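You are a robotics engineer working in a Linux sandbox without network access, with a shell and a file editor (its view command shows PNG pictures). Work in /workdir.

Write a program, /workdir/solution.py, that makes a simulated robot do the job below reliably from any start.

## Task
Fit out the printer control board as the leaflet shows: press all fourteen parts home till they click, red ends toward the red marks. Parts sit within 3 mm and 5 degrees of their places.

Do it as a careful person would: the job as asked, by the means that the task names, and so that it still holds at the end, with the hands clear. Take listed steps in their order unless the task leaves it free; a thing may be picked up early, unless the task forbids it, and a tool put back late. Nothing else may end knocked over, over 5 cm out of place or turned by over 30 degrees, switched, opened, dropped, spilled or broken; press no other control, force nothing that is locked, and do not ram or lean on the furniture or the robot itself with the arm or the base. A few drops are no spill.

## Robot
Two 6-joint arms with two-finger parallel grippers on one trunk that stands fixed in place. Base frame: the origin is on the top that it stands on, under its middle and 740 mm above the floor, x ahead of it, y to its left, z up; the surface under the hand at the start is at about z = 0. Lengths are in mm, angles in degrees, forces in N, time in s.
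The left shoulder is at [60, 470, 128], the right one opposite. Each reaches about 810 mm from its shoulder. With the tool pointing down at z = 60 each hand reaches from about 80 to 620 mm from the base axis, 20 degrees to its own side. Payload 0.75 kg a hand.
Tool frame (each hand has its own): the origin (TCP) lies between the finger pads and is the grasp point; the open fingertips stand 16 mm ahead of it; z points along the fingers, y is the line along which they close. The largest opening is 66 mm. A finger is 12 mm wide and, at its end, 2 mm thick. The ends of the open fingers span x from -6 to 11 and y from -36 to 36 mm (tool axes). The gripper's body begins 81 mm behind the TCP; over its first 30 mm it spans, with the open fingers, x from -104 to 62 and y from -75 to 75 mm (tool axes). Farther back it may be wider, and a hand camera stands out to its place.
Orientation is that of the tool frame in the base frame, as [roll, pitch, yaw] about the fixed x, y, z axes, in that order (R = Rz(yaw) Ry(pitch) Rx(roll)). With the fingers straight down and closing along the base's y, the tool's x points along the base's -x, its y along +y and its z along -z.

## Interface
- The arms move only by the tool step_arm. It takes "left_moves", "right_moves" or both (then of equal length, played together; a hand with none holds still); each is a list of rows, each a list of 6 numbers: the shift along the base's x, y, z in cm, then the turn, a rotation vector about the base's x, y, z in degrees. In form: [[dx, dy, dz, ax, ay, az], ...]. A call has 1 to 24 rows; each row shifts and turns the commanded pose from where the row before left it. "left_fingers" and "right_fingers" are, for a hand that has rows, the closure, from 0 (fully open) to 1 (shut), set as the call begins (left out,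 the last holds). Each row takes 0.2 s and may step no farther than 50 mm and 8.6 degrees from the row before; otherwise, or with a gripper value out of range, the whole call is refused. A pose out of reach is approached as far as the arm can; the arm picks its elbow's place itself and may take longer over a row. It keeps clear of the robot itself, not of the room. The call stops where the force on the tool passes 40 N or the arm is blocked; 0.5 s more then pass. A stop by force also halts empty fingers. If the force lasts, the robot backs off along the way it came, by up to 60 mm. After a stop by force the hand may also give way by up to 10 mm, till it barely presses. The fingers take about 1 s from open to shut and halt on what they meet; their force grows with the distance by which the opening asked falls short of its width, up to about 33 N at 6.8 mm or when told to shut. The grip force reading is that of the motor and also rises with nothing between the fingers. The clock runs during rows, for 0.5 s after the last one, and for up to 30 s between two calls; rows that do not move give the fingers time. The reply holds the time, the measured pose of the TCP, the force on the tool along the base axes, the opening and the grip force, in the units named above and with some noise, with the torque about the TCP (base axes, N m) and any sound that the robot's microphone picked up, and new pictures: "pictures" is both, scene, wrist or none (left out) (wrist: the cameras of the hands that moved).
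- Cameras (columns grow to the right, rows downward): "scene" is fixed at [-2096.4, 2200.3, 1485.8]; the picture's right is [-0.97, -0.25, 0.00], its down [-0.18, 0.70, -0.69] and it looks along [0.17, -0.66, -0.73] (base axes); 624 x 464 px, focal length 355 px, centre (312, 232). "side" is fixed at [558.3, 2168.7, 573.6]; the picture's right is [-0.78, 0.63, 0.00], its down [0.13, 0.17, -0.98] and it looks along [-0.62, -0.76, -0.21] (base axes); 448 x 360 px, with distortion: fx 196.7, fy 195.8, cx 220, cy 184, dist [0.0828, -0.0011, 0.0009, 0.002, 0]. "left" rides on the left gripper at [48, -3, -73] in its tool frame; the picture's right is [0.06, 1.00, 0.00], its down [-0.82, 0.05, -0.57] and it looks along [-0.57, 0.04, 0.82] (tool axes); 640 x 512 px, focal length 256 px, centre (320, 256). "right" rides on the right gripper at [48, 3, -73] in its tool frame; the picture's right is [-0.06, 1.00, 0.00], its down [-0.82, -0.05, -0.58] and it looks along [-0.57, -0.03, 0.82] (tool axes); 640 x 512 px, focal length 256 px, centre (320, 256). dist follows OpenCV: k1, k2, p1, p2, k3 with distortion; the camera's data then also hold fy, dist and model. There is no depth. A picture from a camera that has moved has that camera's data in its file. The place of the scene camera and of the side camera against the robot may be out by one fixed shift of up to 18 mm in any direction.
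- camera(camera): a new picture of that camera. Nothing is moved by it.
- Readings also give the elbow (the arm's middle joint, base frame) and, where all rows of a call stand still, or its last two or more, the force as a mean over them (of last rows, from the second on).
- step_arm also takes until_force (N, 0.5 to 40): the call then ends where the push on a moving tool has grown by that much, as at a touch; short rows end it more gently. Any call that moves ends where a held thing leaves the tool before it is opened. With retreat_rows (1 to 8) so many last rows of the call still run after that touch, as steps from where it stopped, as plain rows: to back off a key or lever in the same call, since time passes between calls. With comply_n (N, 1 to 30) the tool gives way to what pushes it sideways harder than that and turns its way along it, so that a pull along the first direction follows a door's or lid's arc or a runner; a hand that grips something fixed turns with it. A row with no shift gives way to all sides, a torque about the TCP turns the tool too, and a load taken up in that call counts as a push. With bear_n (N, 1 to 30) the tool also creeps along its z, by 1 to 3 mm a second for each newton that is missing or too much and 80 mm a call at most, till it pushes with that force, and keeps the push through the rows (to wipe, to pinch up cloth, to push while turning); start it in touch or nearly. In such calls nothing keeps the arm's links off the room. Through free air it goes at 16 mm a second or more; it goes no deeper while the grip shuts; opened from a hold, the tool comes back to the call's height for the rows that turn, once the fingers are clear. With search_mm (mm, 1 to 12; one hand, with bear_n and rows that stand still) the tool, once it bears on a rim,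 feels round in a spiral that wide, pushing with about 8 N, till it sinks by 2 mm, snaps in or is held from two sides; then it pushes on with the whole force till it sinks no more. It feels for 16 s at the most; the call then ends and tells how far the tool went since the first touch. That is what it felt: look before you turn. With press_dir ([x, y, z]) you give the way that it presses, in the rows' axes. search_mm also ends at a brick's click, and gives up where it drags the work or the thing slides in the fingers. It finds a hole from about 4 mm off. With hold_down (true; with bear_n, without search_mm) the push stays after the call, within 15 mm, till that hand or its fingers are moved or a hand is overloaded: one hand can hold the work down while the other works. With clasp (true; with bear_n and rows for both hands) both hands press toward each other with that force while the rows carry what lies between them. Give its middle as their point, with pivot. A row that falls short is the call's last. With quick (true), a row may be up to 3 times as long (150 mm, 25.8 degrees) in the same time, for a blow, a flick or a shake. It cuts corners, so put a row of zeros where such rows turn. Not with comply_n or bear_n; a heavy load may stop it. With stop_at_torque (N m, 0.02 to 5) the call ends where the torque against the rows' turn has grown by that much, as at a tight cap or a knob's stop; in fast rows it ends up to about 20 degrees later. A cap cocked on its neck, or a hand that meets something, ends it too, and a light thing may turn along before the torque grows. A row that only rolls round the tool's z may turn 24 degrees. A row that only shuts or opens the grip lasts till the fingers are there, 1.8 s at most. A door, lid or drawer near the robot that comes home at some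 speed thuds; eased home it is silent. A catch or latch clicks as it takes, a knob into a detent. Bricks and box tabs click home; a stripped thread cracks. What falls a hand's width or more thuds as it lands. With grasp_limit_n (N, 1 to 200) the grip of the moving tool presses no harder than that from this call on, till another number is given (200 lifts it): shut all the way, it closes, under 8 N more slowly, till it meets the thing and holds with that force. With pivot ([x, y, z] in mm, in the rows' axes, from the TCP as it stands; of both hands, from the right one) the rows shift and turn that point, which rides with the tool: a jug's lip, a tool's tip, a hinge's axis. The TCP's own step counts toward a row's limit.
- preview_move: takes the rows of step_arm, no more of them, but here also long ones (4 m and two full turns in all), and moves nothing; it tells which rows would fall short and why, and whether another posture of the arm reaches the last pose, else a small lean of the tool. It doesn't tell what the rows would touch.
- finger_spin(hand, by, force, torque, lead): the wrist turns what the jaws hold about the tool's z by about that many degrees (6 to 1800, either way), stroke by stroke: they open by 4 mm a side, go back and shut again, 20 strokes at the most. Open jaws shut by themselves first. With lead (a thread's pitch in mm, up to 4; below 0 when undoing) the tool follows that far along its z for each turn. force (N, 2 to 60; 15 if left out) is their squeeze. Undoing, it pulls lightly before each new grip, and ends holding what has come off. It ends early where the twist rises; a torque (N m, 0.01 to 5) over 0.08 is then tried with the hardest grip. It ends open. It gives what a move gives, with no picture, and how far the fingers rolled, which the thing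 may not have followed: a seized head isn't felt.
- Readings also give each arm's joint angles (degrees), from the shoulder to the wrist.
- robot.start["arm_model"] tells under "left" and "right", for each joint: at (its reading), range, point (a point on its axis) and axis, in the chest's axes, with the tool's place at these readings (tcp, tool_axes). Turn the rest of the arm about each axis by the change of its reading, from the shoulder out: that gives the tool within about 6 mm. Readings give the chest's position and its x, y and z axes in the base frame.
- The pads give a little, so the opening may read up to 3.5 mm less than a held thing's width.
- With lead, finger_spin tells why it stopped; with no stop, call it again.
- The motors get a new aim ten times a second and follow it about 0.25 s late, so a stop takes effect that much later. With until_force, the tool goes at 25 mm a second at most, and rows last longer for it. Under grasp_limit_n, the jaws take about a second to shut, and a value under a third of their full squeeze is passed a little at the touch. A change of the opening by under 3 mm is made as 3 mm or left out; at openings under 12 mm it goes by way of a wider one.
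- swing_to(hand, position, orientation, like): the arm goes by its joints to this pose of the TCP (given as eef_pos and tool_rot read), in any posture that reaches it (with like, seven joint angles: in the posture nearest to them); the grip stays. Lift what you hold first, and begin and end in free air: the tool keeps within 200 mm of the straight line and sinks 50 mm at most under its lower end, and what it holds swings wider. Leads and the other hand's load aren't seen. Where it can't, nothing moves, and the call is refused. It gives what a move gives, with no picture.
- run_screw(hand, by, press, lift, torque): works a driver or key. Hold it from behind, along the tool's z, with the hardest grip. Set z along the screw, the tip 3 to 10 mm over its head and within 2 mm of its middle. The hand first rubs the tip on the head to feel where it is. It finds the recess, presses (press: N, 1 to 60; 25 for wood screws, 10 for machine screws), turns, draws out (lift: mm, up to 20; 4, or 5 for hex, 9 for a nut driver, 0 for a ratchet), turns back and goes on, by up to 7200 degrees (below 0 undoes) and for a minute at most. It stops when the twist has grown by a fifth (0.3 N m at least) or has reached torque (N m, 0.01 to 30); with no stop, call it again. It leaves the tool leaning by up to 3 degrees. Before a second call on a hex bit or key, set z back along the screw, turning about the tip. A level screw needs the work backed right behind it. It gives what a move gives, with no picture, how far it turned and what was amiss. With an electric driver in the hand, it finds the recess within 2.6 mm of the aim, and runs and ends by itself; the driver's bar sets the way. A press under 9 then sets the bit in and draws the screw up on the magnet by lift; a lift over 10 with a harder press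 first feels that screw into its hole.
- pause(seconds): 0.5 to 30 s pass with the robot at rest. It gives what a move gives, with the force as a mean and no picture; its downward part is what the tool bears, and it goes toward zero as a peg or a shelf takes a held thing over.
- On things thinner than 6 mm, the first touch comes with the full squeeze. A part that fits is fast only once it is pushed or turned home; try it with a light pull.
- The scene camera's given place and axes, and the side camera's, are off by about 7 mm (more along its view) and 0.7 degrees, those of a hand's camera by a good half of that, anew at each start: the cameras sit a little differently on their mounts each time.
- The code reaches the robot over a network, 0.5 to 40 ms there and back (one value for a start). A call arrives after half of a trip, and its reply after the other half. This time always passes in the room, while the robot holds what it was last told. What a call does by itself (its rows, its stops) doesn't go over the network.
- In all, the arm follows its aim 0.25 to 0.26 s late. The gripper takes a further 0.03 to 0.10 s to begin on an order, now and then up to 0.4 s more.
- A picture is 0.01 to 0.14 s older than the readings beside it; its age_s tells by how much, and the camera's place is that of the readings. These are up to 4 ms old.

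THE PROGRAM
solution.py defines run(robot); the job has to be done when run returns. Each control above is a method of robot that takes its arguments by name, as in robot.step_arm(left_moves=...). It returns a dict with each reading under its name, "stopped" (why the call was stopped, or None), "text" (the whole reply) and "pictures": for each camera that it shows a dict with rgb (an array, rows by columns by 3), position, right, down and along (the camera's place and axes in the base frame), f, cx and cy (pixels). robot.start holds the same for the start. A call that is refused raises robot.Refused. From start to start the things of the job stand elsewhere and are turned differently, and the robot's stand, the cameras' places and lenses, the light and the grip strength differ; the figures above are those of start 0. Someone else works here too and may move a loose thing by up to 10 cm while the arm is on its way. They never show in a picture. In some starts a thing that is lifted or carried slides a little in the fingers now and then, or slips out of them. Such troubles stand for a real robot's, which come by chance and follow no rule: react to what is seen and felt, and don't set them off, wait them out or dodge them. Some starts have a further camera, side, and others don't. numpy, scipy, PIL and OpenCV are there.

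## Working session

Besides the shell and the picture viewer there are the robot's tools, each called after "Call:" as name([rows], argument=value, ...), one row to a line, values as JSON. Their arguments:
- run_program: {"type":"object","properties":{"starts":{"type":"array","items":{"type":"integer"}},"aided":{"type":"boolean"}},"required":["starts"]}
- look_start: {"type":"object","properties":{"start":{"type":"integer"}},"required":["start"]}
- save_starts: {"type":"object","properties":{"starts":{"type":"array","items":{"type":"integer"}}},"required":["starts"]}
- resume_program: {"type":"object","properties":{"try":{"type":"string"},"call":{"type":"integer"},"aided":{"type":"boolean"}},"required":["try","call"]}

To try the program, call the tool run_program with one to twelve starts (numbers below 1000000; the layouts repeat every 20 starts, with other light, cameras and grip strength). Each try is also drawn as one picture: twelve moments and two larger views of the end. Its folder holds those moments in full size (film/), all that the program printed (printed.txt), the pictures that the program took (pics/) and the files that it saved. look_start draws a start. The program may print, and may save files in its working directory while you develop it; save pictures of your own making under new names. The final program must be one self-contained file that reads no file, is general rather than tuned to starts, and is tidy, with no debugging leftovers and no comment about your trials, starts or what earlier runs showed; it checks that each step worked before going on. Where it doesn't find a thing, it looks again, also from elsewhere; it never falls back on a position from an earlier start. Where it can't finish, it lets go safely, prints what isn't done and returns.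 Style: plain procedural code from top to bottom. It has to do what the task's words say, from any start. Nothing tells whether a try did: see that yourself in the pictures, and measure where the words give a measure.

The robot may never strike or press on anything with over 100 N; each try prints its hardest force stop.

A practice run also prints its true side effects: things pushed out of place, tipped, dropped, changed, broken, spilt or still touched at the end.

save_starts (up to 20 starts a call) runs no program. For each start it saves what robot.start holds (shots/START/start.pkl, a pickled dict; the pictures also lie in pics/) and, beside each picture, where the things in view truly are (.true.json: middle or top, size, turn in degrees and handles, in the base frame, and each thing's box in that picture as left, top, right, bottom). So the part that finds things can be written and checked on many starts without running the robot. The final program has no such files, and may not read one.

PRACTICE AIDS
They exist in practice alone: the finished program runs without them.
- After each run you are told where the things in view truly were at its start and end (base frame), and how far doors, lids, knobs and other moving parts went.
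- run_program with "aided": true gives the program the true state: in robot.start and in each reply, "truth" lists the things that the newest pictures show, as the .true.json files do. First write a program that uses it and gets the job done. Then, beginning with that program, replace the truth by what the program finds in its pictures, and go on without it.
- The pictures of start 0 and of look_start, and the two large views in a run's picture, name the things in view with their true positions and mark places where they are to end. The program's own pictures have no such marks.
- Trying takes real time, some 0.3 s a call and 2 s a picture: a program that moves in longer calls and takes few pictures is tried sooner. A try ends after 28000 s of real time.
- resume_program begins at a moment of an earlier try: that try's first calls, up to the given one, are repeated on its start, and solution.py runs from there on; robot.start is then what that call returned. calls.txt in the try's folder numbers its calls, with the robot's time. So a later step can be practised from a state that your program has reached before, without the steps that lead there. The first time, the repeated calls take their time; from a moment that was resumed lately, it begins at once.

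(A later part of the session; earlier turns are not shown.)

View /tmp/a.png

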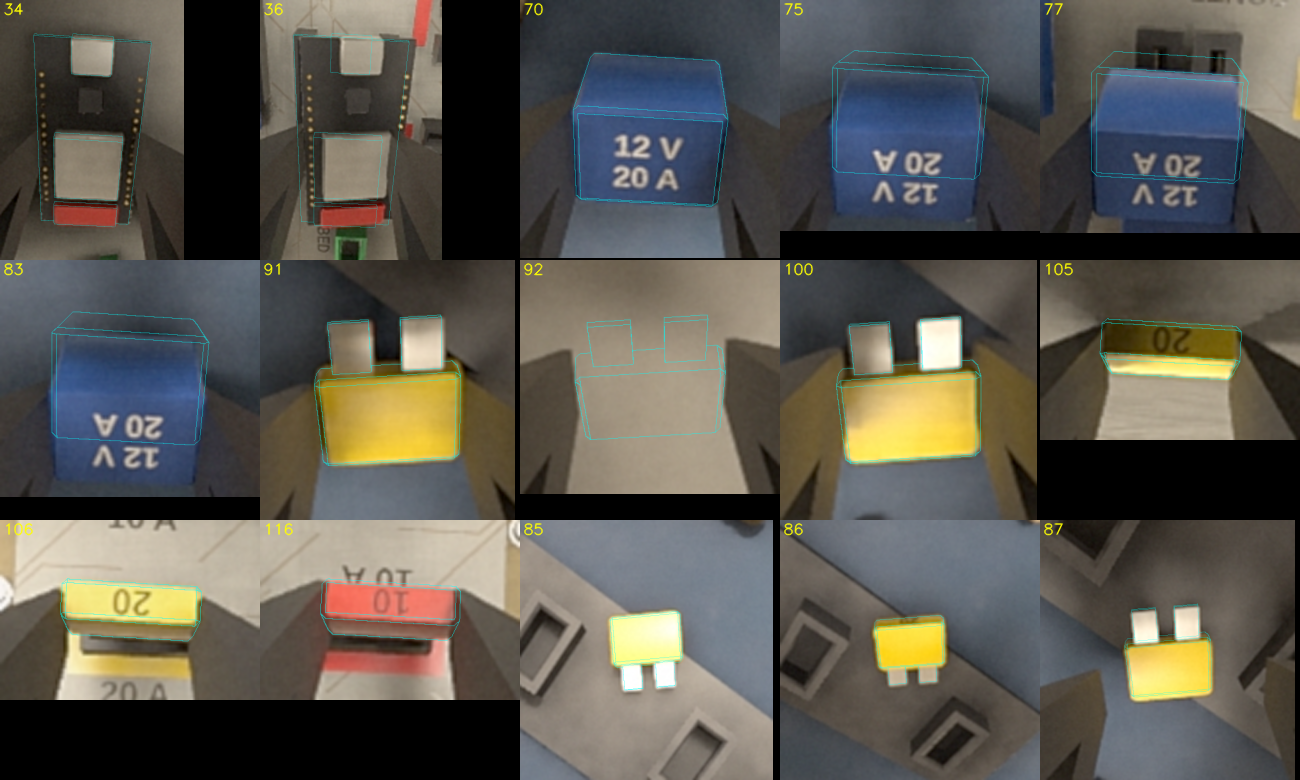

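```bash
cd /workdir; ls; wc -l src/*.py dev/*.py; cat mk py
```

```text
__pycache__
dev
mk
pics
py
runs
shots
solution.py
src
start0
    69 src/a_geo.py
    75 src/b_models.py
   192 src/c_vis.py
   175 src/d_find.py
   163 src/e_arm.py
   137 src/f_space.py
   171 src/g_calib.py
   144 src/h_survey.py
   123 src/i_plan.py
   139 src/j_hand.py
    57 src/y_run.py
    12 dev/an8.py
     9 dev/an9.py
    10 dev/an9b.py
   156 dev/arm.py
    69 dev/ba.py
    72 dev/base.py
    42 dev/board_ba.py
    39 dev/board_ba2.py
    29 dev/board_ba3.py
    36 dev/boot.py
    23 dev/dv.py
    52 dev/exp10.py
    94 dev/exp5.py
    19 dev/exp6.py
    20 dev/exp7.py
    43 dev/finger_fit.py
    49 dev/kin.py
    16 dev/layouts.py
    30 dev/lib.py
    17 dev/models.py
    21 dev/orth.py
    65 dev/part_fit.py
    15 dev/partviews.py
    65 dev/pfit.py
    21 dev/stiff.py
     4 dev/t1.py
    19 dev/t_feat.py
    31 dev/t_feat2.py
    28 dev/t_find0.py
    34 dev/t_lab.py
    29 dev/t_lr.py
    20 dev/t_lr2.py
    16 dev/t_plan.py
    28 dev/t_survey.py
    30 dev/v.py
   219 dev/vis.py
    10 dev/x_calib.py
    30 dev/x_survey.py
    74 dev/z_log.py
  3041 total
#!/bin/bash
# mk [extra dev files...] : builds solution.py
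cd /workdir; cat src/[a-y]_*.py "$@" > solution.py; python3 -m py_compile solution.py && wc -l solution.py
#!/bin/bash
export PYTHONPATH=/workdir/dev:$PYTHONPATH OMP_NUM_THREADS=1 OPENBLAS_NUM_THREADS=1
exec python3 "$@"
```

```bash
cd /workdir; cat src/a_geo.py src/b_models.py src/c_vis.py
```

```text
import cv2
import numpy as np
from scipy.spatial import ConvexHull
from scipy.spatial.transform import Rotation

inv = np.linalg.inv
norm = np.linalg.norm


# Poses and solids. Lengths are in mm, angles in degrees; a pose is a 4 x 4 matrix.

def frame(p=(0, 0, 0), turn=(0, 0, 0)):
    """Pose from a shift and a rotation vector."""
    T = np.eye(4)
    T[:3, :3] = cv2.Rodrigues(np.radians(np.array(turn, float)))[0]
    T[:3, 3] = p
    return T


def twist(T):
    """Shift and rotation vector of a pose, as six numbers."""
    return np.r_[T[:3, 3], Rotation.from_matrix(T[:3, :3]).as_rotvec(degrees=True)]


def apply(T, points):
    return np.asarray(points, float) @ T[:3, :3].T + T[:3, 3]


def raised(T, by):
    return frame((0, 0, by)) @ T


def hull(points, paint):
    """A convex solid: its corners, its face planes and its paint."""
    points = np.array(points, float)
    return points, np.unique(ConvexHull(points).equations.round(4) + 0.0, axis=0), paint


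def box(x, y, sx, sy, z0, z1, paint, bevel=0.0):
    half = np.array([sx, sy, z1 - z0]) / 2
    corners = np.array([(a, b, c) for a in (-1, 1) for b in (-1, 1) for c in (-1, 1)])
    cuts = bevel * (1 - np.eye(3)) if bevel else np.zeros((1, 3))
    return hull(np.vstack([corners * (half - cut) for cut in cuts]) + (x, y, (z0 + z1) / 2), paint)


def drum(x, y, diameter, z0, z1, paint, sides=16):
    angles = np.arange(sides) * 2 * np.pi / sides
    return hull([(x + diameter / 2 * np.cos(a), y + diameter / 2 * np.sin(a), z) for a in angles for z in (z0, z1)], paint)


def shell(x, y, sx, sy, wall, z0, z1, paint):
    return ([box(x + a * (sx - wall) / 2, y, wall, sy, z0, z1, paint) for a in (-1, 1)]
            + [box(x, y + a * (sy - wall) / 2, sx - 2 * wall, wall, z0, z1, paint) for a in (-1, 1)])


def corners_of(solids):
    return np.vstack([solid[0] for solid in solids])


def moved(solids, T):
    return [(apply(T, points), planes @ inv(T), paint) for points, planes, paint in solids]


def loosely(T, point, shift, turn):
    """Spread of a pose in its own frame, from spreads of a shift and of a turn about one of its points along the outer axes."""
    A = np.zeros((6, 6))
    A[:3, :3] = A[3:, 3:] = T[:3, :3].T
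    A[:3, 3:] = np.radians(np.cross(np.array(point, float), T[:3, :3])).T
    return A @ np.diag(np.r_[shift, turn] ** 2.0) @ A.T


# What the things look like.

BLACK, SILVER, RED, YELLOW, GREEN, BLUE, PURPLE, LIME, ORANGE, GOLD, SOCKET, PRINT, WOOD, MAT = range(14)
PAINTS = np.array([(52, 48, 44), (195, 182, 162), (205, 50, 42), (250, 220, 55), (82, 168, 80), (58, 95, 175), (100, 48, 108),
                   (150, 165, 98), (210, 113, 48), (180, 130, 60), (75, 72, 70), (215, 205, 185), (205, 175, 115), (80, 100, 130)], 'f')


def header(count, y):
    """Two rows of pins with their plastic strips."""
    return ([box(0, s * y, 2.54 * count, 2.5, 5.6, 8.1, BLACK) for s in (-1, 1)]
            + [box((k - (count - 1) / 2) * 2.54, s * y, 0.7, 0.7, 0, 10.1, GOLD) for s in (-1, 1) for k in range(count)])


def fuse(paint):
    return dict(size=(19, 5.5, 19), key=paint, fine=[], depth=6.5, grips=[(0, 19, (0, 0, 13.5))],
                solids=[box(0, 0, 19, 5.5, 6.5, 19, paint, 0.7)] + [box(s * 4.55, 0, 5.1, 0.8, 0, 7, SILVER) for s in (-1, 1)])


# A part's frame has its origin at the pin tips, z up and x toward the red end. 'depth' is how far it goes into its
# socket; a grip is the axis that the fingers close along, the width there, and the place of the fingertips.
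KINDS = {
    'display': dict(size=(46, 32, 15.7), key=LIME, fine=header(12, 14), depth=5.6, grips=[(0, 46, (0, 0, 5)), (1, 32, (0, 0, 4))], solids=[
        box(0, 0, 46, 32, 8.1, 9.7, BLUE), box(-1.9, 0, 38.2, 23, 9.7, 15.55, BLACK), box(-1.9, 0, 35, 20.2, 15.55, 15.7, LIME),
        box(20.6, 0, 4.6, 18, 9.7, 12.3, RED)]),
    'processor': dict(size=(53, 26, 13.6), key=RED, fine=header(15, 11.5), depth=5.6, grips=[(0, 53, (-0.4, 0, 5)), (1, 26, (0, 0, 4))], solids=[
        box(0, 0, 52, 26, 8.1, 9.7, BLACK), box(6.1, 0, 18, 17.2, 9.7, 13, SILVER), box(22.3, 0, 6.9, 18, 9.7, 11.5, RED),
        box(-23.1, 0, 7.6, 8.8, 9.7, 13.6, SILVER)]),
    'driver': dict(size=(20.5, 15.5, 22.9), key=BLUE, fine=header(8, 6.35), depth=5.6, grips=[(1, 10.1, (-1, 0, 13.5)), (0, 12.7, (-1.7, 0, 16))], solids=[
        box(0, 0, 20.5, 15.5, 8.1, 9.7, PURPLE), box(-1.7, 0, 12.7, 10.1, 9.7, 11.9, BLUE), box(7.9, 0, 4.3, 9.3, 9.7, 12.4, RED),
        *[box(-1.7, 2.25 * k, 12.7, 1.1, 11.9, 22.9, BLUE) for k in range(-2, 3)]]),
    'relay': dict(size=(22, 16, 30), key=BLUE, fine=[], depth=8, grips=[(0, 22, (0, 0, 16)), (1, 16, (0, 0, 16))], solids=[
        box(0, 0, 22, 16, 8, 30, BLUE, 0.8), *[box(6 * s, 0, 0.8, 6, 0, 8, GOLD) for s in (-1, 1)]]),
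    'yellow fuse': fuse(YELLOW),
    'red fuse': fuse(RED),
    'knob': dict(size=(18, 18, 16.3), key=SILVER, fine=[], depth=10, grips=[(0, 18, (0, 0, 6))], solids=[
        drum(0, 0, 17.8, 0, 16, BLACK), drum(0, 0, 14.2, 16, 16.3, SILVER)]),
    'terminal': dict(size=(17, 14, 24.5), key=GREEN, fine=[], depth=8, grips=[(0, 17, (0, 0, 15)), (1, 14, (0, 0, 15))], solids=[
        box(0, 0, 17, 14, 8, 24, GREEN, 0.5), box(0, 0, 14.8, 7, 0, 9, GREEN, 0.5),
        *[box(5.1 * k, 4.6 * s, 2.85, 2.85, 24, 24.6 if s else 24.1, ORANGE if s else BLACK) for k in (-1, 0, 1) for s in (-1, 0, 1)]])}

# The board's frame has its origin in the middle of the printed face, x toward the drivers and y toward the fuses.
# The sockets in the leaflet's order: the kind of part, the middle of the mouth, and the part's turn.
SOCKETS = [('display', (-42, -8, 8.4), -90), ('processor', (-2, -26, 8.4), -90),
           *[('driver', (34, y, 8.4), 180) for y in (75, 37, -1, -39)],
           ('relay', (-10, 42, 10), 90), ('relay', (-42, 42, 10), 90), ('yellow fuse', (-38, 80, 8.5), 90), ('red fuse', (-4, 80, 8.5), 90),
           ('knob', (-42, -52, 20), 0), *[('terminal', (x, -84, 10), 90) for x in (40, 2, -36)]]
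BOARD_HEIGHT = 20
BOARD = [box(-4.8, 0, 134, 229.6, -18, -9, WOOD), box(0, 0, 124, 208, -1.6, 0, PRINT),
         box(-42, -35, 18, 4, 0, 0.1, RED), box(-2, -56, 18, 4, 0, 0.1, RED),
         box(-38, 80, 14, 26, 0, 0.1, YELLOW), box(-4, 80, 14, 26, 0, 0.1, RED),
         box(-38, 80, 6.8, 20.4, 0, 8.5, SOCKET), box(-4, 80, 6.8, 20.4, 0, 8.5, SOCKET),
         box(-56, -8, 5.6, 33.4, 0, 8.4, SOCKET), box(-28, -8, 5.6, 33.4, 0, 8.4, SOCKET),
         box(-13.4, -26, 5.6, 41.1, 0, 8.4, SOCKET), box(9.4, -26, 5.6, 41.1, 0, 8.4, SOCKET),
         box(-42, -52, 12, 12, 0, 7, SILVER), drum(-42, -52, 5, 7, 20, SILVER, 8),
         *[solid for y in (75, 37, -1, -39) for solid in (
             box(18, y, 4, 14, 0, 0.1, RED), drum(34, y, 5, 0, 6, SOCKET, 8),
             box(34, y - 6.35, 23.3, 5.6, 0, 8.4, SOCKET), box(34, y + 6.35, 23.3, 5.6, 0, 8.4, SOCKET))],
         *[box(x, y, 15.2, 9.6, 0, 10, SOCKET) for x in (-10, -42) for y in (36, 48)],
         *[solid for x in (40, 2, -36) for solid in shell(x, -84, 11.4, 19.4, 2.4, 0, 10, GREEN)]]
GROUND = [box(0, 30, 220, 330, -19, -18, MAT)]


def fingers(gap):
    """The fingers' four bars, in the tool's frame."""
    return [hull([(edge + slant * d + w * (width + widening * d), s * (gap / 2 + y), 16 - d) for d in (0, 54) for w in (0, 1)
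                  for y in (0.105 * d, 1.44 + thickening * d)], BLACK)
            for s in (-1, 1) for edge, slant, width, widening, thickening in ((8.29, 0.194, -9.6, 0, 0.448), (-1.63, -0.379, 9, -0.011, 0.422))]


def knuckles(gap):
    """The fingers' roots, drawn generously."""
    return ([hull([(x, s * (gap / 2 + y), z) for y in (3, 26) for x, z in ((6, -26), (17, -26), (28, -42), (28, -58), (6, -58))], BLACK) for s in (-1, 1)]
            + [box(-6, s * (gap / 2 + 14), 50, 24, -72, -34, BLACK) for s in (-1, 1)])


# Drawing the models and fitting them to pictures.

def render(bodies, lens, window, scale, up):
    """Draws (solids, pose in the camera) pairs. Gives inverse depth, face number, and each face's body, paint and shade."""
    f, cx, cy = lens
    u0, v0, u1, v1 = window
    xs = (((np.arange(round((u1 - u0) * scale)) + 0.5) / scale + u0 - cx) / f).astype('f')
    ys = (((np.arange(round((v1 - v0) * scale)) + 0.5) / scale + v0 - cy) / f).astype('f')
    near = np.zeros((len(ys), len(xs)), 'f')
    face = np.zeros(near.shape, np.int32)
    owners, paints, shades = [-1], [0], [0]
    for index, (solids, T) in enumerate(bodies):
        for points, planes, paint in solids:
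            q = points @ T[:3, :3].T + T[:3, 3]
            if q[:, 2].max() < 1:
                continue
            q = q[:, :2] / np.maximum(q[:, 2:], 1e-3)
            i0, i1 = np.searchsorted(xs, (q[:, 0].min(), q[:, 0].max()))
            j0, j1 = np.searchsorted(ys, (q[:, 1].min(), q[:, 1].max()))
            if i0 == i1 or j0 == j1:
                continue
            n = planes[:, :3] @ T[:3, :3].T
            d = planes[:, 3] - n @ T[:3, 3] + 1e-7
            front = d > 0
            if not front.any():
                continue
            k = (-n / d[:, None]).astype('f')
            w = (k[:, :1] * xs[i0:i1])[:, None, :] + (k[:, 1:2] * ys[j0:j1] + k[:, 2:])[:, :, None]
            entry = w[front].min(0)
            hit = (entry > w[~front].max(0)) & (entry > near[j0:j1, i0:i1])
            near[j0:j1, i0:i1][hit] = entry[hit]
            face[j0:j1, i0:i1][hit] = len(owners) + w[:, hit][front].argmin(0)
            owners += [index] * int(front.sum())
            paints += [paint] * int(front.sum())
            shades += list(0.62 + 0.38 * np.clip(n[front] @ up, -0.4, 1))
    return near, face, np.array(owners), np.array(paints), np.array(shades, 'f')[:, None]


def cover_of(shot, bodies):
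    height, width = shot['rgb'].shape[:2]
    face = render(bodies, shot['lens'], (0, 0, width, height), 0.5, shot['up'])[1]
    return cv2.resize((face > 0).astype('u1'), (width, height), interpolation=cv2.INTER_NEAREST) > 0


def project(lens, points):
    return points[..., :2] / np.maximum(points[..., 2:], 1e-3) * lens[0] + lens[1:]


def window_of(shot, solids, T, margin):
    uv = project(shot['lens'], apply(T, corners_of(solids)))
    size = shot['rgb'].shape[1::-1]
    return (*np.clip(uv.min(0) - margin, 0, size).astype(int), *np.clip(uv.max(0) + margin + 1, 0, size).astype(int))


def fill_in(image, known, sigma):
    """The image with its unknown pixels filled from the known ones around them."""
    known = known.astype('f')[..., None]
    total, weight = image * known, known + 0
    for s, share in ((sigma, 1e-2), (4 * sigma, 1e-4)):
        total = total + share * cv2.GaussianBlur(image * known, (0, 0), s)
        weight = weight + share * cv2.GaussianBlur(known, (0, 0), s)[..., None]
    return total / (weight + 1e-9)


def grow(mask, by):
    return cv2.dilate(mask.astype('u1'), cv2.getStructuringElement(cv2.MORPH_ELLIPSE, (2 * by + 1,) * 2)) > 0


def sample(image, uv):
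    return cv2.remap(image, uv.astype('f'), None, cv2.INTER_LINEAR, borderMode=cv2.BORDER_REPLICATE)


def match_edges(shot, solids, T, others, reach, scale, own_colours=False):
    """Finds the edges of the drawn body in the picture, each along its normal."""
    window = u0, v0, u1, v1 = window_of(shot, solids, T, reach + 6)
    if min(u1 - u0, v1 - v0) < 12:
        return None
    near, face, owners, paints, shades = render([(solids, T)] + others, shot['lens'], window, scale, shot['up'])
    colours = PAINTS[paints] * shades
    real = shot['rgb'][v0:v1, u0:u1]
    size = (u1 - u0, v1 - v0)
    small = cv2.resize(face, size, interpolation=cv2.INTER_NEAREST_EXACT)
    hidden = shot['hidden'][v0:v1, u0:u1]
    if own_colours:
        clean = cv2.morphologyEx(small.astype('f'), cv2.MORPH_GRADIENT, np.ones((3, 3))) == 0
        trust = (np.where(clean, 1, 0.15) * (small > 0) * ~hidden).ravel()
        count = np.bincount(small.ravel(), trust, len(colours))[:, None]
        total = np.stack([np.bincount(small.ravel(), trust * real[..., c].ravel(), len(colours)) for c in range(3)], 1)
        alike = (paints[:, None] == paints) & (owners[:, None] == owners)
        colours = colours * (alike @ total + 8 * colours) / (alike @ (count * colours) + 8 * colours + 1e-3)
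        colours = ((total + 3 * colours) / (count + 3)).astype('f')
    drawn = cv2.resize(colours[face], size, interpolation=cv2.INTER_AREA)
    cover = cv2.resize((face > 0).astype('f'), size, interpolation=cv2.INTER_AREA)
    if cover.min() < 1:
        drawn += (1 - cover[..., None]) * fill_in(real, ~grow((cover > 0) | hidden, min(reach, 3)), 2)
    drawn = cv2.GaussianBlur(drawn, (0, 0), 0.7)
    gx, gy = cv2.Sobel(drawn, -1, 1, 0) / 8, cv2.Sobel(drawn, -1, 0, 1) / 8
    xx, xy, yy = (gx * gx).sum(2), (gx * gy).sum(2), (gy * gy).sum(2)
    strength = np.sqrt(xx + yy)
    angle = 0.5 * np.arctan2(2 * xy, xx - yy)
    nearest = cv2.resize(cv2.dilate(near, np.ones((2 * scale + 1,) * 2)), size, interpolation=cv2.INTER_NEAREST_EXACT)
    own = cv2.resize(cv2.dilate(near * (owners[face] == 0), np.ones((2 * scale + 1,) * 2)), size, interpolation=cv2.INTER_NEAREST_EXACT)
    usable = (strength > 5) & (own > 0) & (own == nearest) & ~grow(hidden, 2)
    usable[:3] = usable[-3:] = usable[:, :3] = usable[:, -3:] = False
    v, u = np.nonzero(usable)
    if len(u) < 20:
        return None
    uv, n = np.c_[u, v].astype('f'), np.c_[np.cos(angle[v, u]), np.sin(angle[v, u])]
    ridge = np.flatnonzero(strength[v, u] >= sample(strength, np.stack([uv + n, uv - n], 1)).max(1))
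    ridge = ridge[::len(ridge) // 1500 + 1]
    if len(ridge) < 12:
        return None
    u, v, uv, n = u[ridge], v[ridge], uv[ridge], n[ridge]
    along = np.c_[-n[:, 1], n[:, 0]]

    def slopes(image, half):
        line = uv[:, None] + np.arange(-half, half + 0.1, 0.5)[None, :, None] * n[:, None]
        profile = sum(sample(image, line + k * along[:, None]) for k in (-1, 0, 1)) / 3
        return profile[:, 2:] - profile[:, :-2], profile.mean((1, 2))

    wanted, level = slopes(drawn, 2.5)
    seen, light = slopes(real, 2.5 + reach)
    seen = np.lib.stride_tricks.sliding_window_view(seen, wanted.shape[1], axis=1)
    energy = (wanted ** 2).sum((1, 2))[:, None] + 1e-3
    floor = energy * (0.3 * (light + 20) / (level + 20))[:, None] ** 2
    fit = np.einsum('nkcs,nsc->nk', seen, wanted) / np.sqrt(energy * ((seen ** 2).sum((2, 3)) + floor + 150))
    shifts = np.arange(-reach, reach + 0.1, 0.5)
    k = (fit * np.exp(-0.3 * (shifts / reach) ** 2))[:, 1:-1].argmax(1) + 1
    a, b, c = (fit[np.arange(len(k)), k + j] for j in (-1, 0, 1))
    offset = shifts[k] + 0.5 * np.clip(0.5 * (a - c) / np.minimum(a - 2 * b + c, -1e-6), -1, 1)
    weight = np.clip((b - 0.35) / 0.45, 0, 1) ** 2
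    rays = np.c_[(uv + [u0 + 0.5, v0 + 0.5] - shot['lens'][1:]) / shot['lens'][0], np.ones(len(uv))]
    pull = np.c_[n, -(n * rays[:, :2]).sum(1)] * (shot['lens'][0] * own[v, u])[:, None] @ T[:3, :3]
    points = apply(inv(T), rays / own[v, u][:, None])
    return dict(J=np.c_[pull, np.radians(np.cross(points, pull))], offset=offset, weight=weight,
                drawn=drawn, real=real, inside=(own > 0) & ~hidden)


def fit_pose(shot, solids, T, spread, reaches, others=(), scale=1, own_colours=False, prior=None):
    """Refines a body's pose in the camera. Gives the pose, the share of its edges that fit, and the information matrix."""
    prior = T if prior is None else prior
    stiff = np.diag(1 / np.array(spread, float) ** 2) if np.ndim(spread) == 1 else inv(spread)
    for reach in reaches:
        m = match_edges(shot, solids, T, list(others), reach, scale, own_colours and reach <= 3)
        if m is None:
            return prior, 0.0, np.zeros((6, 6))
        x, back = np.zeros(6), twist(inv(T) @ prior)
        for tolerance in np.array([1, 0.7, 0.5, 0.35, 0.25, 0.25]) * reach + 0.2:
            w = 0.3 * m['weight'] / (1 + ((m['offset'] - m['J'] @ x) / tolerance) ** 2) ** 2
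            information = m['J'].T @ (m['J'] * w[:, None])
            x = np.linalg.solve(information + stiff, m['J'].T @ (w * m['offset']) + stiff @ back)
        T = T @ frame(x[:3], x[3:])
    return T, float(np.mean(m['weight'] * (abs(m['offset'] - m['J'] @ x) < 0.8))), information


def contrast(image, known, sigma):
    """Log colour less its local mean, and zero where unknown."""
    log, known = np.log(image + 25), known.astype('f')[..., None]
    mean = cv2.GaussianBlur(log * known, (0, 0), sigma) / (cv2.GaussianBlur(known, (0, 0), sigma)[..., None] + 1e-4)
    return cv2.GaussianBlur((log - mean) * known, (0, 0), 0.8)


def ground_point(shot, uv, height):
    ray = shot['pose'][:3, :3] @ np.r_[(np.array(uv) - shot['lens'][1:]) / shot['lens'][0], 1]
    return shot['pose'][:3, 3] + ray * (height - shot['pose'][2, 3]) / min(ray[2], -0.05)


def search_pose(shot, solids, ground, guesses):
    """Rough poses of a large flat body in the camera, where its drawing best matches the picture; the best first."""
    height, width = shot['hidden'].shape
    size = (width // 4, height // 4)
    real = contrast(cv2.resize(shot['rgb'], size, interpolation=cv2.INTER_AREA), cv2.resize(shot['hidden'].astype('f'), size) < 0.01, 5)

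    def slid(T, reach):
        C = inv(shot['pose']) @ T
        near, face, owners, paints, shades = render([(solids, C), (ground, C)], shot['lens'], (0, 0, width, height), 0.25, shot['up'])
        own = (owners[face] == 0) & ~shot['hidden'][2::4, 2::4]
        if own.sum() < 200:
            return 0, T
        drawn = contrast((PAINTS[paints] * shades)[face], face > 0, 5)
        match = cv2.matchTemplate(np.pad(real, ((reach, reach), (reach, reach), (0, 0))), drawn, cv2.TM_CCORR) / norm(drawn)
        _, score, _, at = cv2.minMaxLoc(match)
        uv = 4 * np.argwhere(own).mean(0)[::-1]
        return score, frame(ground_point(shot, uv + 4 * (np.array(at) - reach), T[2, 3]) - ground_point(shot, uv, T[2, 3])) @ T

    found = sorted((slid(slid(T, 20)[1], 6) for T in guesses), key=lambda f: -f[0])[:3]
    for step in (1, 1, 0.6, 0.4, 0.25):
        for change in np.diag([0, 0, 14, 4, 4, 4])[2:] * step:
            found = [max(f, *[slid(f[1] @ frame(s * change[:3], s * change[3:]), 4) for s in (-1, 1)], key=lambda f: f[0]) for f in found]
    return [inv(shot['pose']) @ T for score, T in sorted(found, key=lambda f: -f[0])]
```

```bash
cd /workdir; cat src/d_find.py src/e_arm.py
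```

```text
# Finding loose parts.

UPRIGHT, ON_FACE, ON_END = (0, 0, 0), (90, 0, 0), (0, 90, 0)
RESTS = {'display': [(UPRIGHT, 360)], 'processor': [(UPRIGHT, 360)], 'driver': [(UPRIGHT, 360)], 'knob': [(UPRIGHT, 1)],
         'relay': [(UPRIGHT, 180), (ON_FACE, 360), (ON_END, 360)], 'terminal': [(UPRIGHT, 180), (ON_FACE, 360), (ON_END, 360)],
         'yellow fuse': [(ON_FACE, 360)], 'red fuse': [(ON_FACE, 360)]}


def paint_costs():
    """For each colour, on a grid, and each paint: how unlikely that paint is to look so, with shade and glare."""
    colours = np.log(np.stack(np.meshgrid(*[np.arange(24, 276, 8, dtype='f')] * 3, indexing='ij'), -1))
    costs = np.full((32, 32, 32, GOLD + 1), 8, 'f')
    for paint in range(GOLD + 1):
        for gain in np.exp(np.arange(-1, 0.5, 0.1)):
            for glare in (0, 10, 22, 36, 52, 70, 90, 115, 145, 180):
                seen = np.log(np.minimum(gain * PAINTS[paint] + glare * np.array([1, 0.96, 0.9]), 255) + 20).astype('f')
                cost = ((colours - seen) ** 2).sum(-1) / 0.11 ** 2 + (np.log(gain / 0.85) / 0.36) ** 2 + (glare / 14) ** 0.6
                costs[..., paint] = np.minimum(costs[..., paint], cost)
    return costs


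PAINT_COSTS = paint_costs()


def middle(kind, T):
    return apply(T, (0, 0, KINDS[kind]['size'][2] / 2))


def resting(kind, rest, place, yaw):
    """Pose of a part that rests this way with the middle of its footprint at this place."""
    size = np.array(KINDS[kind]['size'])
    T = frame(turn=rest) @ frame((0, 0, -size[2] / 2))
    return frame(place, (0, 0, yaw)) @ raised(T, abs(T[2, :3]) @ size / 2)


def weigh_colours(shot, floor, scenery):
    """Notes for each paint how much better it explains each pixel than the table round that pixel does."""
    image = cv2.GaussianBlur(shot['rgb'], (0, 0), 0.6)
    covered = shot['hidden'] | grow(cover_of(shot, scenery), 2)
    pixels = shot['lens'][0] / (shot['pose'][2, 3] - floor)
    small = cv2.resize(image, None, fx=0.25, fy=0.25, interpolation=cv2.INTER_AREA)
    known = cv2.resize(covered.astype('f'), small.shape[1::-1], interpolation=cv2.INTER_AREA) == 0
    small = np.where(known[..., None], small, fill_in(small, known, 3)).astype('u1')
    plain = cv2.resize(cv2.medianBlur(small, int(9 * pixels) * 2 + 1), image.shape[1::-1])
    change = np.log((image + 20) / (plain.astype('f') + 20))
    light = change.mean(2)
    tint = ((change - light[..., None]) ** 2).sum(2)
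    strange = np.minimum(tint / 0.07 ** 2 + (light / np.where(light > 0, 0.12, 0.2)) ** 2, 10)
    cells = np.clip(image / 8, 0, 31).astype(int)
    full = (strange[..., None] - PAINT_COSTS[cells[..., 0], cells[..., 1], cells[..., 2]]).astype('f') * ~covered[..., None]
    half = (full[::2, ::2] + full[1::2, ::2] + full[::2, 1::2] + full[1::2, 1::2]) / 4
    return dict(shot, scenery=scenery, pixels=pixels, support=full,
                maps={scale: np.pad(m, ((40, 40), (40, 40), (0, 0))) for scale, m in ((1, full), (0.5, half))})


def overlap(shot, kind, T, reach):
    """Slides the drawn part over the evidence. Gives the best sum in square mm, its mean, and the pose shifted level to there."""
    solids, C = KINDS[kind]['solids'], inv(shot['pose'])
    centre = apply(C, middle(kind, T))
    pixels = shot['lens'][0] / centre[2]
    scale = 1 if pixels < 1.6 else 0.5
    u0, v0, u1, v1 = window_of(shot, solids, C @ T, 1)
    u0, v0, u1, v1 = u0 // 2 * 2, v0 // 2 * 2, u1 // 2 * 2, v1 // 2 * 2
    if min(u1 - u0, v1 - v0) < 6:
        return -1e9, 0, T
    near, face, owners, paints, shades = render([(solids, C @ T)], shot['lens'], (u0, v0, u1, v1), scale, shot['up'])
    slide = min(int(reach * pixels * scale) + 1, 40)
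    patch = shot['maps'][scale][int(v0 * scale) + 40 - slide:int(v1 * scale) + 40 + slide, int(u0 * scale) + 40 - slide:int(u1 * scale) + 40 + slide]
    drawn = np.where(face > 0, paints[face], -1)
    total = sum(cv2.matchTemplate(np.ascontiguousarray(patch[..., paint]), (drawn == paint).astype('f'), cv2.TM_CCORR) for paint in set(paints[1:]))
    _, best, _, at = cv2.minMaxLoc(total + np.zeros((2 * slide + 1,) * 2, 'f'))
    place = ground_point(shot, project(shot['lens'], centre) + (np.array(at) - slide) / scale, middle(kind, T)[2])
    return best / (pixels * scale) ** 2, best / max((face > 0).sum(), 1), frame(place - middle(kind, T)) @ T


def in_sight(shot, points):
    """The share of these points that the picture shows."""
    u, v = project(shot['lens'], apply(inv(shot['pose']), points)).T
    height, width = shot['hidden'].shape
    inside = (u > 2) & (u < width - 2) & (v > 2) & (v < height - 2)
    return (~shot['hidden'][v[inside].astype(int), u[inside].astype(int)]).sum() / len(u)


def fit_part(shot, kind, T, scenery, spread, reaches):
    """Refines a part's pose by its edges. Gives the pose, the share of edges that fit, and how sure this picture alone is."""
    C, centre = inv(shot['pose']), (0, 0, KINDS[kind]['size'][2] / 2)
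    seen, edges, information = fit_pose(shot, KINDS[kind]['solids'], C @ T, spread, reaches, scenery, 2, True)
    ray = np.r_[apply(inv(seen), (0, 0, 0)) - centre, 0, 0, 0] / 35
    doubt = inv(information + np.eye(6) / 900) + np.outer(ray, ray) + loosely(T, centre, [0.2] * 3, [1.2] * 3)
    return shot['pose'] @ seen, edges, doubt


def blend(estimates):
    """The mean of (pose, spread) pairs."""
    T = estimates[-1][0]
    total = sum(inv(spread) for _, spread in estimates)
    x = np.linalg.solve(total, sum(inv(spread) @ twist(inv(T) @ pose) for pose, spread in estimates))
    return T @ frame(x[:3], x[3:])


def on_table(kind, T, shift=(3, 3, 1), turn=(1, 1, 10)):
    return loosely(T, (0, 0, KINDS[kind]['size'][2] / 2), shift, turn)


def judge(shot, kind, T):
    """Refines a guess and rates it by its edges, its colours, and how well its main colour keeps within its outline."""
    solids, C = KINDS[kind]['solids'], inv(shot['pose'])
    if in_sight(shot, apply(T, corners_of(solids))) < 0.6:
        return None
    pixels = shot['lens'][0] / apply(C, middle(kind, T))[2]
    T, edges, doubt = fit_part(shot, kind, T, shot['scenery'], on_table(kind, T), (4, 3, 2) if pixels > 1.4 else (3, 2))
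    score, mean, _ = overlap(shot, kind, T, 0)
    if mean < 0.5:
        return None
    window = u0, v0, u1, v1 = window_of(shot, solids, C @ T, 9)
    inside = grow(render([(solids, C @ T)], shot['lens'], window, 1, shot['up'])[1] > 0, 1)
    ring = grow(inside, int(3 * pixels) + 1) & ~inside & ~shot['hidden'][v0:v1, u0:u1]
    spill = np.maximum(shot['support'][v0:v1, u0:u1, KINDS[kind]['key']], 0)[ring].sum() / (ring.sum() + 1)
    rating = mean + 5.6 * edges - 1.6 * spill
    if kind == 'knob':
        cap = apply(C @ T, [(x, y, 16.3) for x in np.arange(-3.5, 4) for y in np.arange(-3.5, 4)])
        shine = sample(shot['rgb'], project(shot['lens'], cap)[None] - 0.5).mean(2)
        rating -= 12 * max(0.85 - shine.min() / (shine.max() + 1), 0)
    return dict(kind=kind, pose=T, doubt=doubt, rating=rating, weight=np.log(score) + 1.3 * edges, pixels=pixels)


def guess_poses(shot, kind, uv, floor):
    """The best few ways for a part to lie with its main colour at a place in the picture."""
    spot = corners_of([s for s in KINDS[kind]['solids'] if s[2] == KINDS[kind]['key']]).mean(0)
    tried = []
    for rest, period in RESTS[kind]:
        ring = []
        for yaw in range(0, period, 20):
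            T = resting(kind, rest, (0, 0, floor), yaw)
            ring.append(overlap(shot, kind, frame(ground_point(shot, uv, apply(T, spot)[2]) - apply(T, spot)) @ T, 7))
        tried += [t for k, t in enumerate(ring) if t[1] > 0.8 and t[0] >= max(ring[k - 1][0], ring[(k + 1) % len(ring)][0])]
    tried.sort(key=lambda t: -t[0])
    poses = []
    for score, mean, T in tried[:7]:
        if score > 0.7 * tried[0][0]:
            about = frame(middle(kind, T))
            poses.append(max([(score, mean, T)] + [overlap(shot, kind, about @ frame(turn=(0, 0, turn)) @ inv(about) @ T, 2) for turn in (7, -7)],
                             key=lambda t: t[0])[2])
    return poses


def find_parts(shot, kinds, floor, wanted):
    """Rated guesses at parts of these kinds in a picture, at places that pass the test 'wanted'."""
    found = []
    for kind in kinds:
        blobs = cv2.GaussianBlur(np.maximum(shot['support'][..., KINDS[kind]['key']], 0), (0, 0), (1.5 if kind == 'processor' else 3.5) * shot['pixels'])
        peaks = (blobs == cv2.dilate(blobs, np.ones((int(16 * shot['pixels']),) * 2))) & (blobs > 1.2)
        peaks = [(u, v) for v, u in sorted(zip(*np.nonzero(peaks)), key=lambda at: -blobs[at]) if wanted(ground_point(shot, (u, v), floor + 10))]
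        found += [judge(shot, kind, T) for uv in peaks[:12] for T in guess_poses(shot, kind, uv, floor)]
    return [part for part in found if part]


def without_doubles(found):
    kept = []
    for part in sorted(found, key=lambda p: -p['weight']):
        if not any(same_place(other, part) for other in kept):
            kept.append(part)
    return kept


def same_place(a, b):
    """Whether the middle of one part lies in or close to the other."""
    for part, other in ((a, b), (b, a)):
        size = np.array(KINDS[part['kind']]['size'])
        at = np.r_[middle(other['kind'], other['pose'])[:2], middle(part['kind'], part['pose'])[2]]
        if (abs(apply(inv(part['pose']), at) - (0, 0, size[2] / 2)) < size / 2 + 3).all():
            return True
    return False


# Moving an arm.

SIDE = dict(left=1, right=-1)
TOOL = np.array([[0, 0, 1.0], [0, 1, 0], [-1, 0, 0]])
UPPER, OFFSET, FORE, HAND = 300.0, 60.0, 300.0, 199.7
SLACK = np.array([0.12, 1.2, 0.55, 0.2, 0.3, 0.12])
DROOP = np.array([0, 0.05, -0.8, 0, 0.3, 0])
SAG = np.array([0, 0, 0, 0.35, 0.35, 0])


def spin(axis, degrees):
    c, s = np.cos(np.radians(degrees)), np.sin(np.radians(degrees))
    R = np.eye(3)
    a, b = (axis + 1) % 3, (axis + 2) % 3
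    R[a, a], R[a, b], R[b, a], R[b, b] = c, -s, s, c
    return R


def linkage(hand, q):
    """Joint places, joint axes and the tool's pose at these joint angles."""
    place, R = np.array([60, 470 * SIDE[hand], 128.0]), np.eye(3)
    places, axes = [], []
    for axis, angle, link in zip((2, 1, 1, 0, 1, 0), q - [0, 0, 90, 0, 0, 0],
                                 ((0, 0, 0), (OFFSET, 0, UPPER), (FORE, 0, 0), (0, 0, 0), (0, 0, 0), (HAND, 0, 0))):
        places.append(place)
        axes.append(R[:, axis])
        R = R @ spin(axis, angle)
        place = place + R @ link
    T = np.eye(4)
    T[:3, :3], T[:3, 3] = R @ TOOL, place
    return np.array(places), np.array(axes), T


def forward(hand, q):
    return linkage(hand, q)[2]


def jacobian(hand, q):
    """The tool's shift and turn for a degree of each joint."""
    places, axes, T = linkage(hand, q)
    return np.vstack([np.radians(np.cross(axes, T[:3, 3] - places)).T, axes.T])


def backward(hand, T):
    """Joint angles for a tool pose; out of reach, the elbow comes out straight."""
    F = T[:3, :3] @ TOOL.T
    wrist = T[:3, 3] - HAND * F[:, 0] - [60, 470 * SIDE[hand], 128]
    upper, crank = np.hypot(OFFSET, UPPER), np.arctan2(OFFSET, UPPER)
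    bend = np.arccos(np.clip((wrist @ wrist - upper ** 2 - FORE ** 2) / (2 * upper * FORE), -1, 1))
    lean = np.arctan2(np.hypot(*wrist[:2]), wrist[2]) - np.arctan2(FORE * np.sin(bend), upper + FORE * np.cos(bend))
    q = np.degrees([np.arctan2(wrist[1], wrist[0]), lean - crank, bend + crank])
    W = (spin(2, q[0]) @ spin(1, q[1] + q[2] - 90)).T @ F
    return np.r_[q, np.degrees([np.arctan2(W[1, 0], -W[2, 0]), np.arccos(np.clip(W[0, 0], -1, 1)), np.arctan2(W[0, 1], W[0, 2])])]


def weights(hand, q):
    """Torque of the arm's own weight on each joint, in N m."""
    places, axes, T = linkage(hand, q)
    masses = ((1, 0.8, (places[1] + places[2]) / 2), (2, 0.75, (places[2] + places[3]) / 2 + 30 * axes[3]), (5, 0.85, places[4] + 90 * axes[5]))
    return sum(mass * 9.81e-3 * (np.arange(6) <= last) * ((at - places)[:, 0] * axes[:, 1] - (at - places)[:, 1] * axes[:, 0])
               for last, mass, at in masses)


def true_pose(arm, q=None):
    q = arm['q'] if q is None else q
    return forward(arm['hand'], q + arm['zero'] + arm['sag'] * weights(arm['hand'], q)) @ arm['tool']


def readings_for(arm, T):
    q = backward(arm['hand'], T @ inv(arm['tool'])) - arm['zero']
    return q - arm['sag'] * weights(arm['hand'], q)


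def take_readings(arm, reply):
    hand = arm['hand']
    T = frame(reply[hand + '_eef_pos'])
    T[:3, :3] = Rotation.from_euler('xyz', reply[hand + '_tool_rot'], degrees=True).as_matrix()
    arm.update(q=backward(hand, T), read=T, gap=reply[hand + '_finger_gap'], force=np.array(reply[hand + '_ft_force']), reply=reply)


def rows_through(arm, aims, step):
    """Rows that take the commanded pose through these joint angles."""
    rows, last = [], forward(arm['hand'], arm['aim'])
    for aim in aims:
        T = forward(arm['hand'], aim)
        row = np.r_[(T[:3, 3] - last[:3, 3]) / 10, twist(T @ inv(last))[3:]]
        count = int(max(norm(row[:3]) * 10 / step, norm(row[3:]) / 8)) + 1
        rows += [(row / count).tolist()] * count
        last = T
    return rows


def play(arm, rows, picture=False, **options):
    hand = arm['hand']
    for first in range(0, len(rows), 24):
        reply = arm['robot'].step_arm(**{hand + '_moves': rows[first:first + 24]}, **options,
                                      pictures='wrist' if picture and first + 24 >= len(rows) else 'none')
        for each in arm['both']:
            take_readings(each, reply)
            if reply['stopped']:
                each['aim'] = each['q']
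        if reply['stopped']:
            break
    return reply


def drive(arm, path, picture=False, rest=1, **options):
    """Follows joint readings, aiming past each joint's friction in the way it turns."""
    side = np.clip((arm['aim'] - arm['q'] - DROOP) / SLACK, -1, 1)
    aims, last, run = [], arm['q'], np.zeros(6)
    for q in path:
        side = np.clip(side + (q - last) / 0.04, -1, 1)
        run = np.clip(run + q - last, -0.5, 0.5)
        aims.append(q + DROOP + SLACK * side)
        last = q
    reply = play(arm, rows_through(arm, aims, 48) + [[0.0] * 6] * rest, picture, **options)
    if reply['stopped']:
        return False
    side = np.where(abs(run) > 0.4, side, np.clip((aims[-1] - arm['q'] - DROOP) / SLACK, -1, 1))
    arm['aim'] = arm['q'] + DROOP + SLACK * side
    return True


def line(arm, start, end, step):
    """Joint readings along a straight way between two true poses."""
    turn = twist(end @ inv(start))[3:]
    count = int(max(norm(end[:3, 3] - start[:3, 3]) / step, norm(turn) / 6)) + 1
    path = []
    for share in np.arange(1, count + 1) / count:
        T = frame(turn=share * turn) @ start
        T[:3, 3] = start[:3, 3] + share * (end[:3, 3] - start[:3, 3])
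        path.append(readings_for(arm, T))
    return path


def arc(arm, start, end):
    """Joint readings evenly spaced between two sets of them."""
    count = int(np.max(abs(end - start) / [3, 3, 4, 6, 6, 7])) + 1
    return [start + (end - start) * k / count for k in range(1, count + 1)]


def settle(arm, T, within, tries=6, point=(0, 0, 16)):
    """Corrects the pose in small steps, mostly by the wrist, till a point of the tool is that close, across and in height."""
    for _ in range(tries):
        now = true_pose(arm)
        miss = np.r_[apply(T, point) - apply(now, point), twist(T @ inv(now))[3:]]
        if norm(miss[:2]) < within[0] and abs(miss[2]) < within[1] and norm(miss[3:]) < 1.2:
            return True
        J = jacobian(arm['hand'], arm['q'])
        J[:3] += np.radians(np.cross(J[3:].T, now[:3, :3] @ point)).T
        scale = np.array([1 / within[0], 1 / within[0], 1 / within[1], 0.6, 0.6, 0.6])
        best = None
        for free in ((3, 4, 5), (0, 4, 5), (0, 1, 4, 5), (0, 1, 3, 4, 5), (0, 1, 2, 3, 4, 5)):
            A = (J * scale[:, None])[:, free]
            step = np.linalg.lstsq(A, miss * scale, rcond=None)[0]
            cost = norm(A @ step - miss * scale) + 0.5 * (1 in free) + 0.3 * (2 in free) + 0.1 * (0 in free)
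            if best is None or cost < best[0]:
                best = cost, np.bincount(free, step, 6)
        if not drive(arm, [arm['q'] + best[1]]):
            return False
    return False
```

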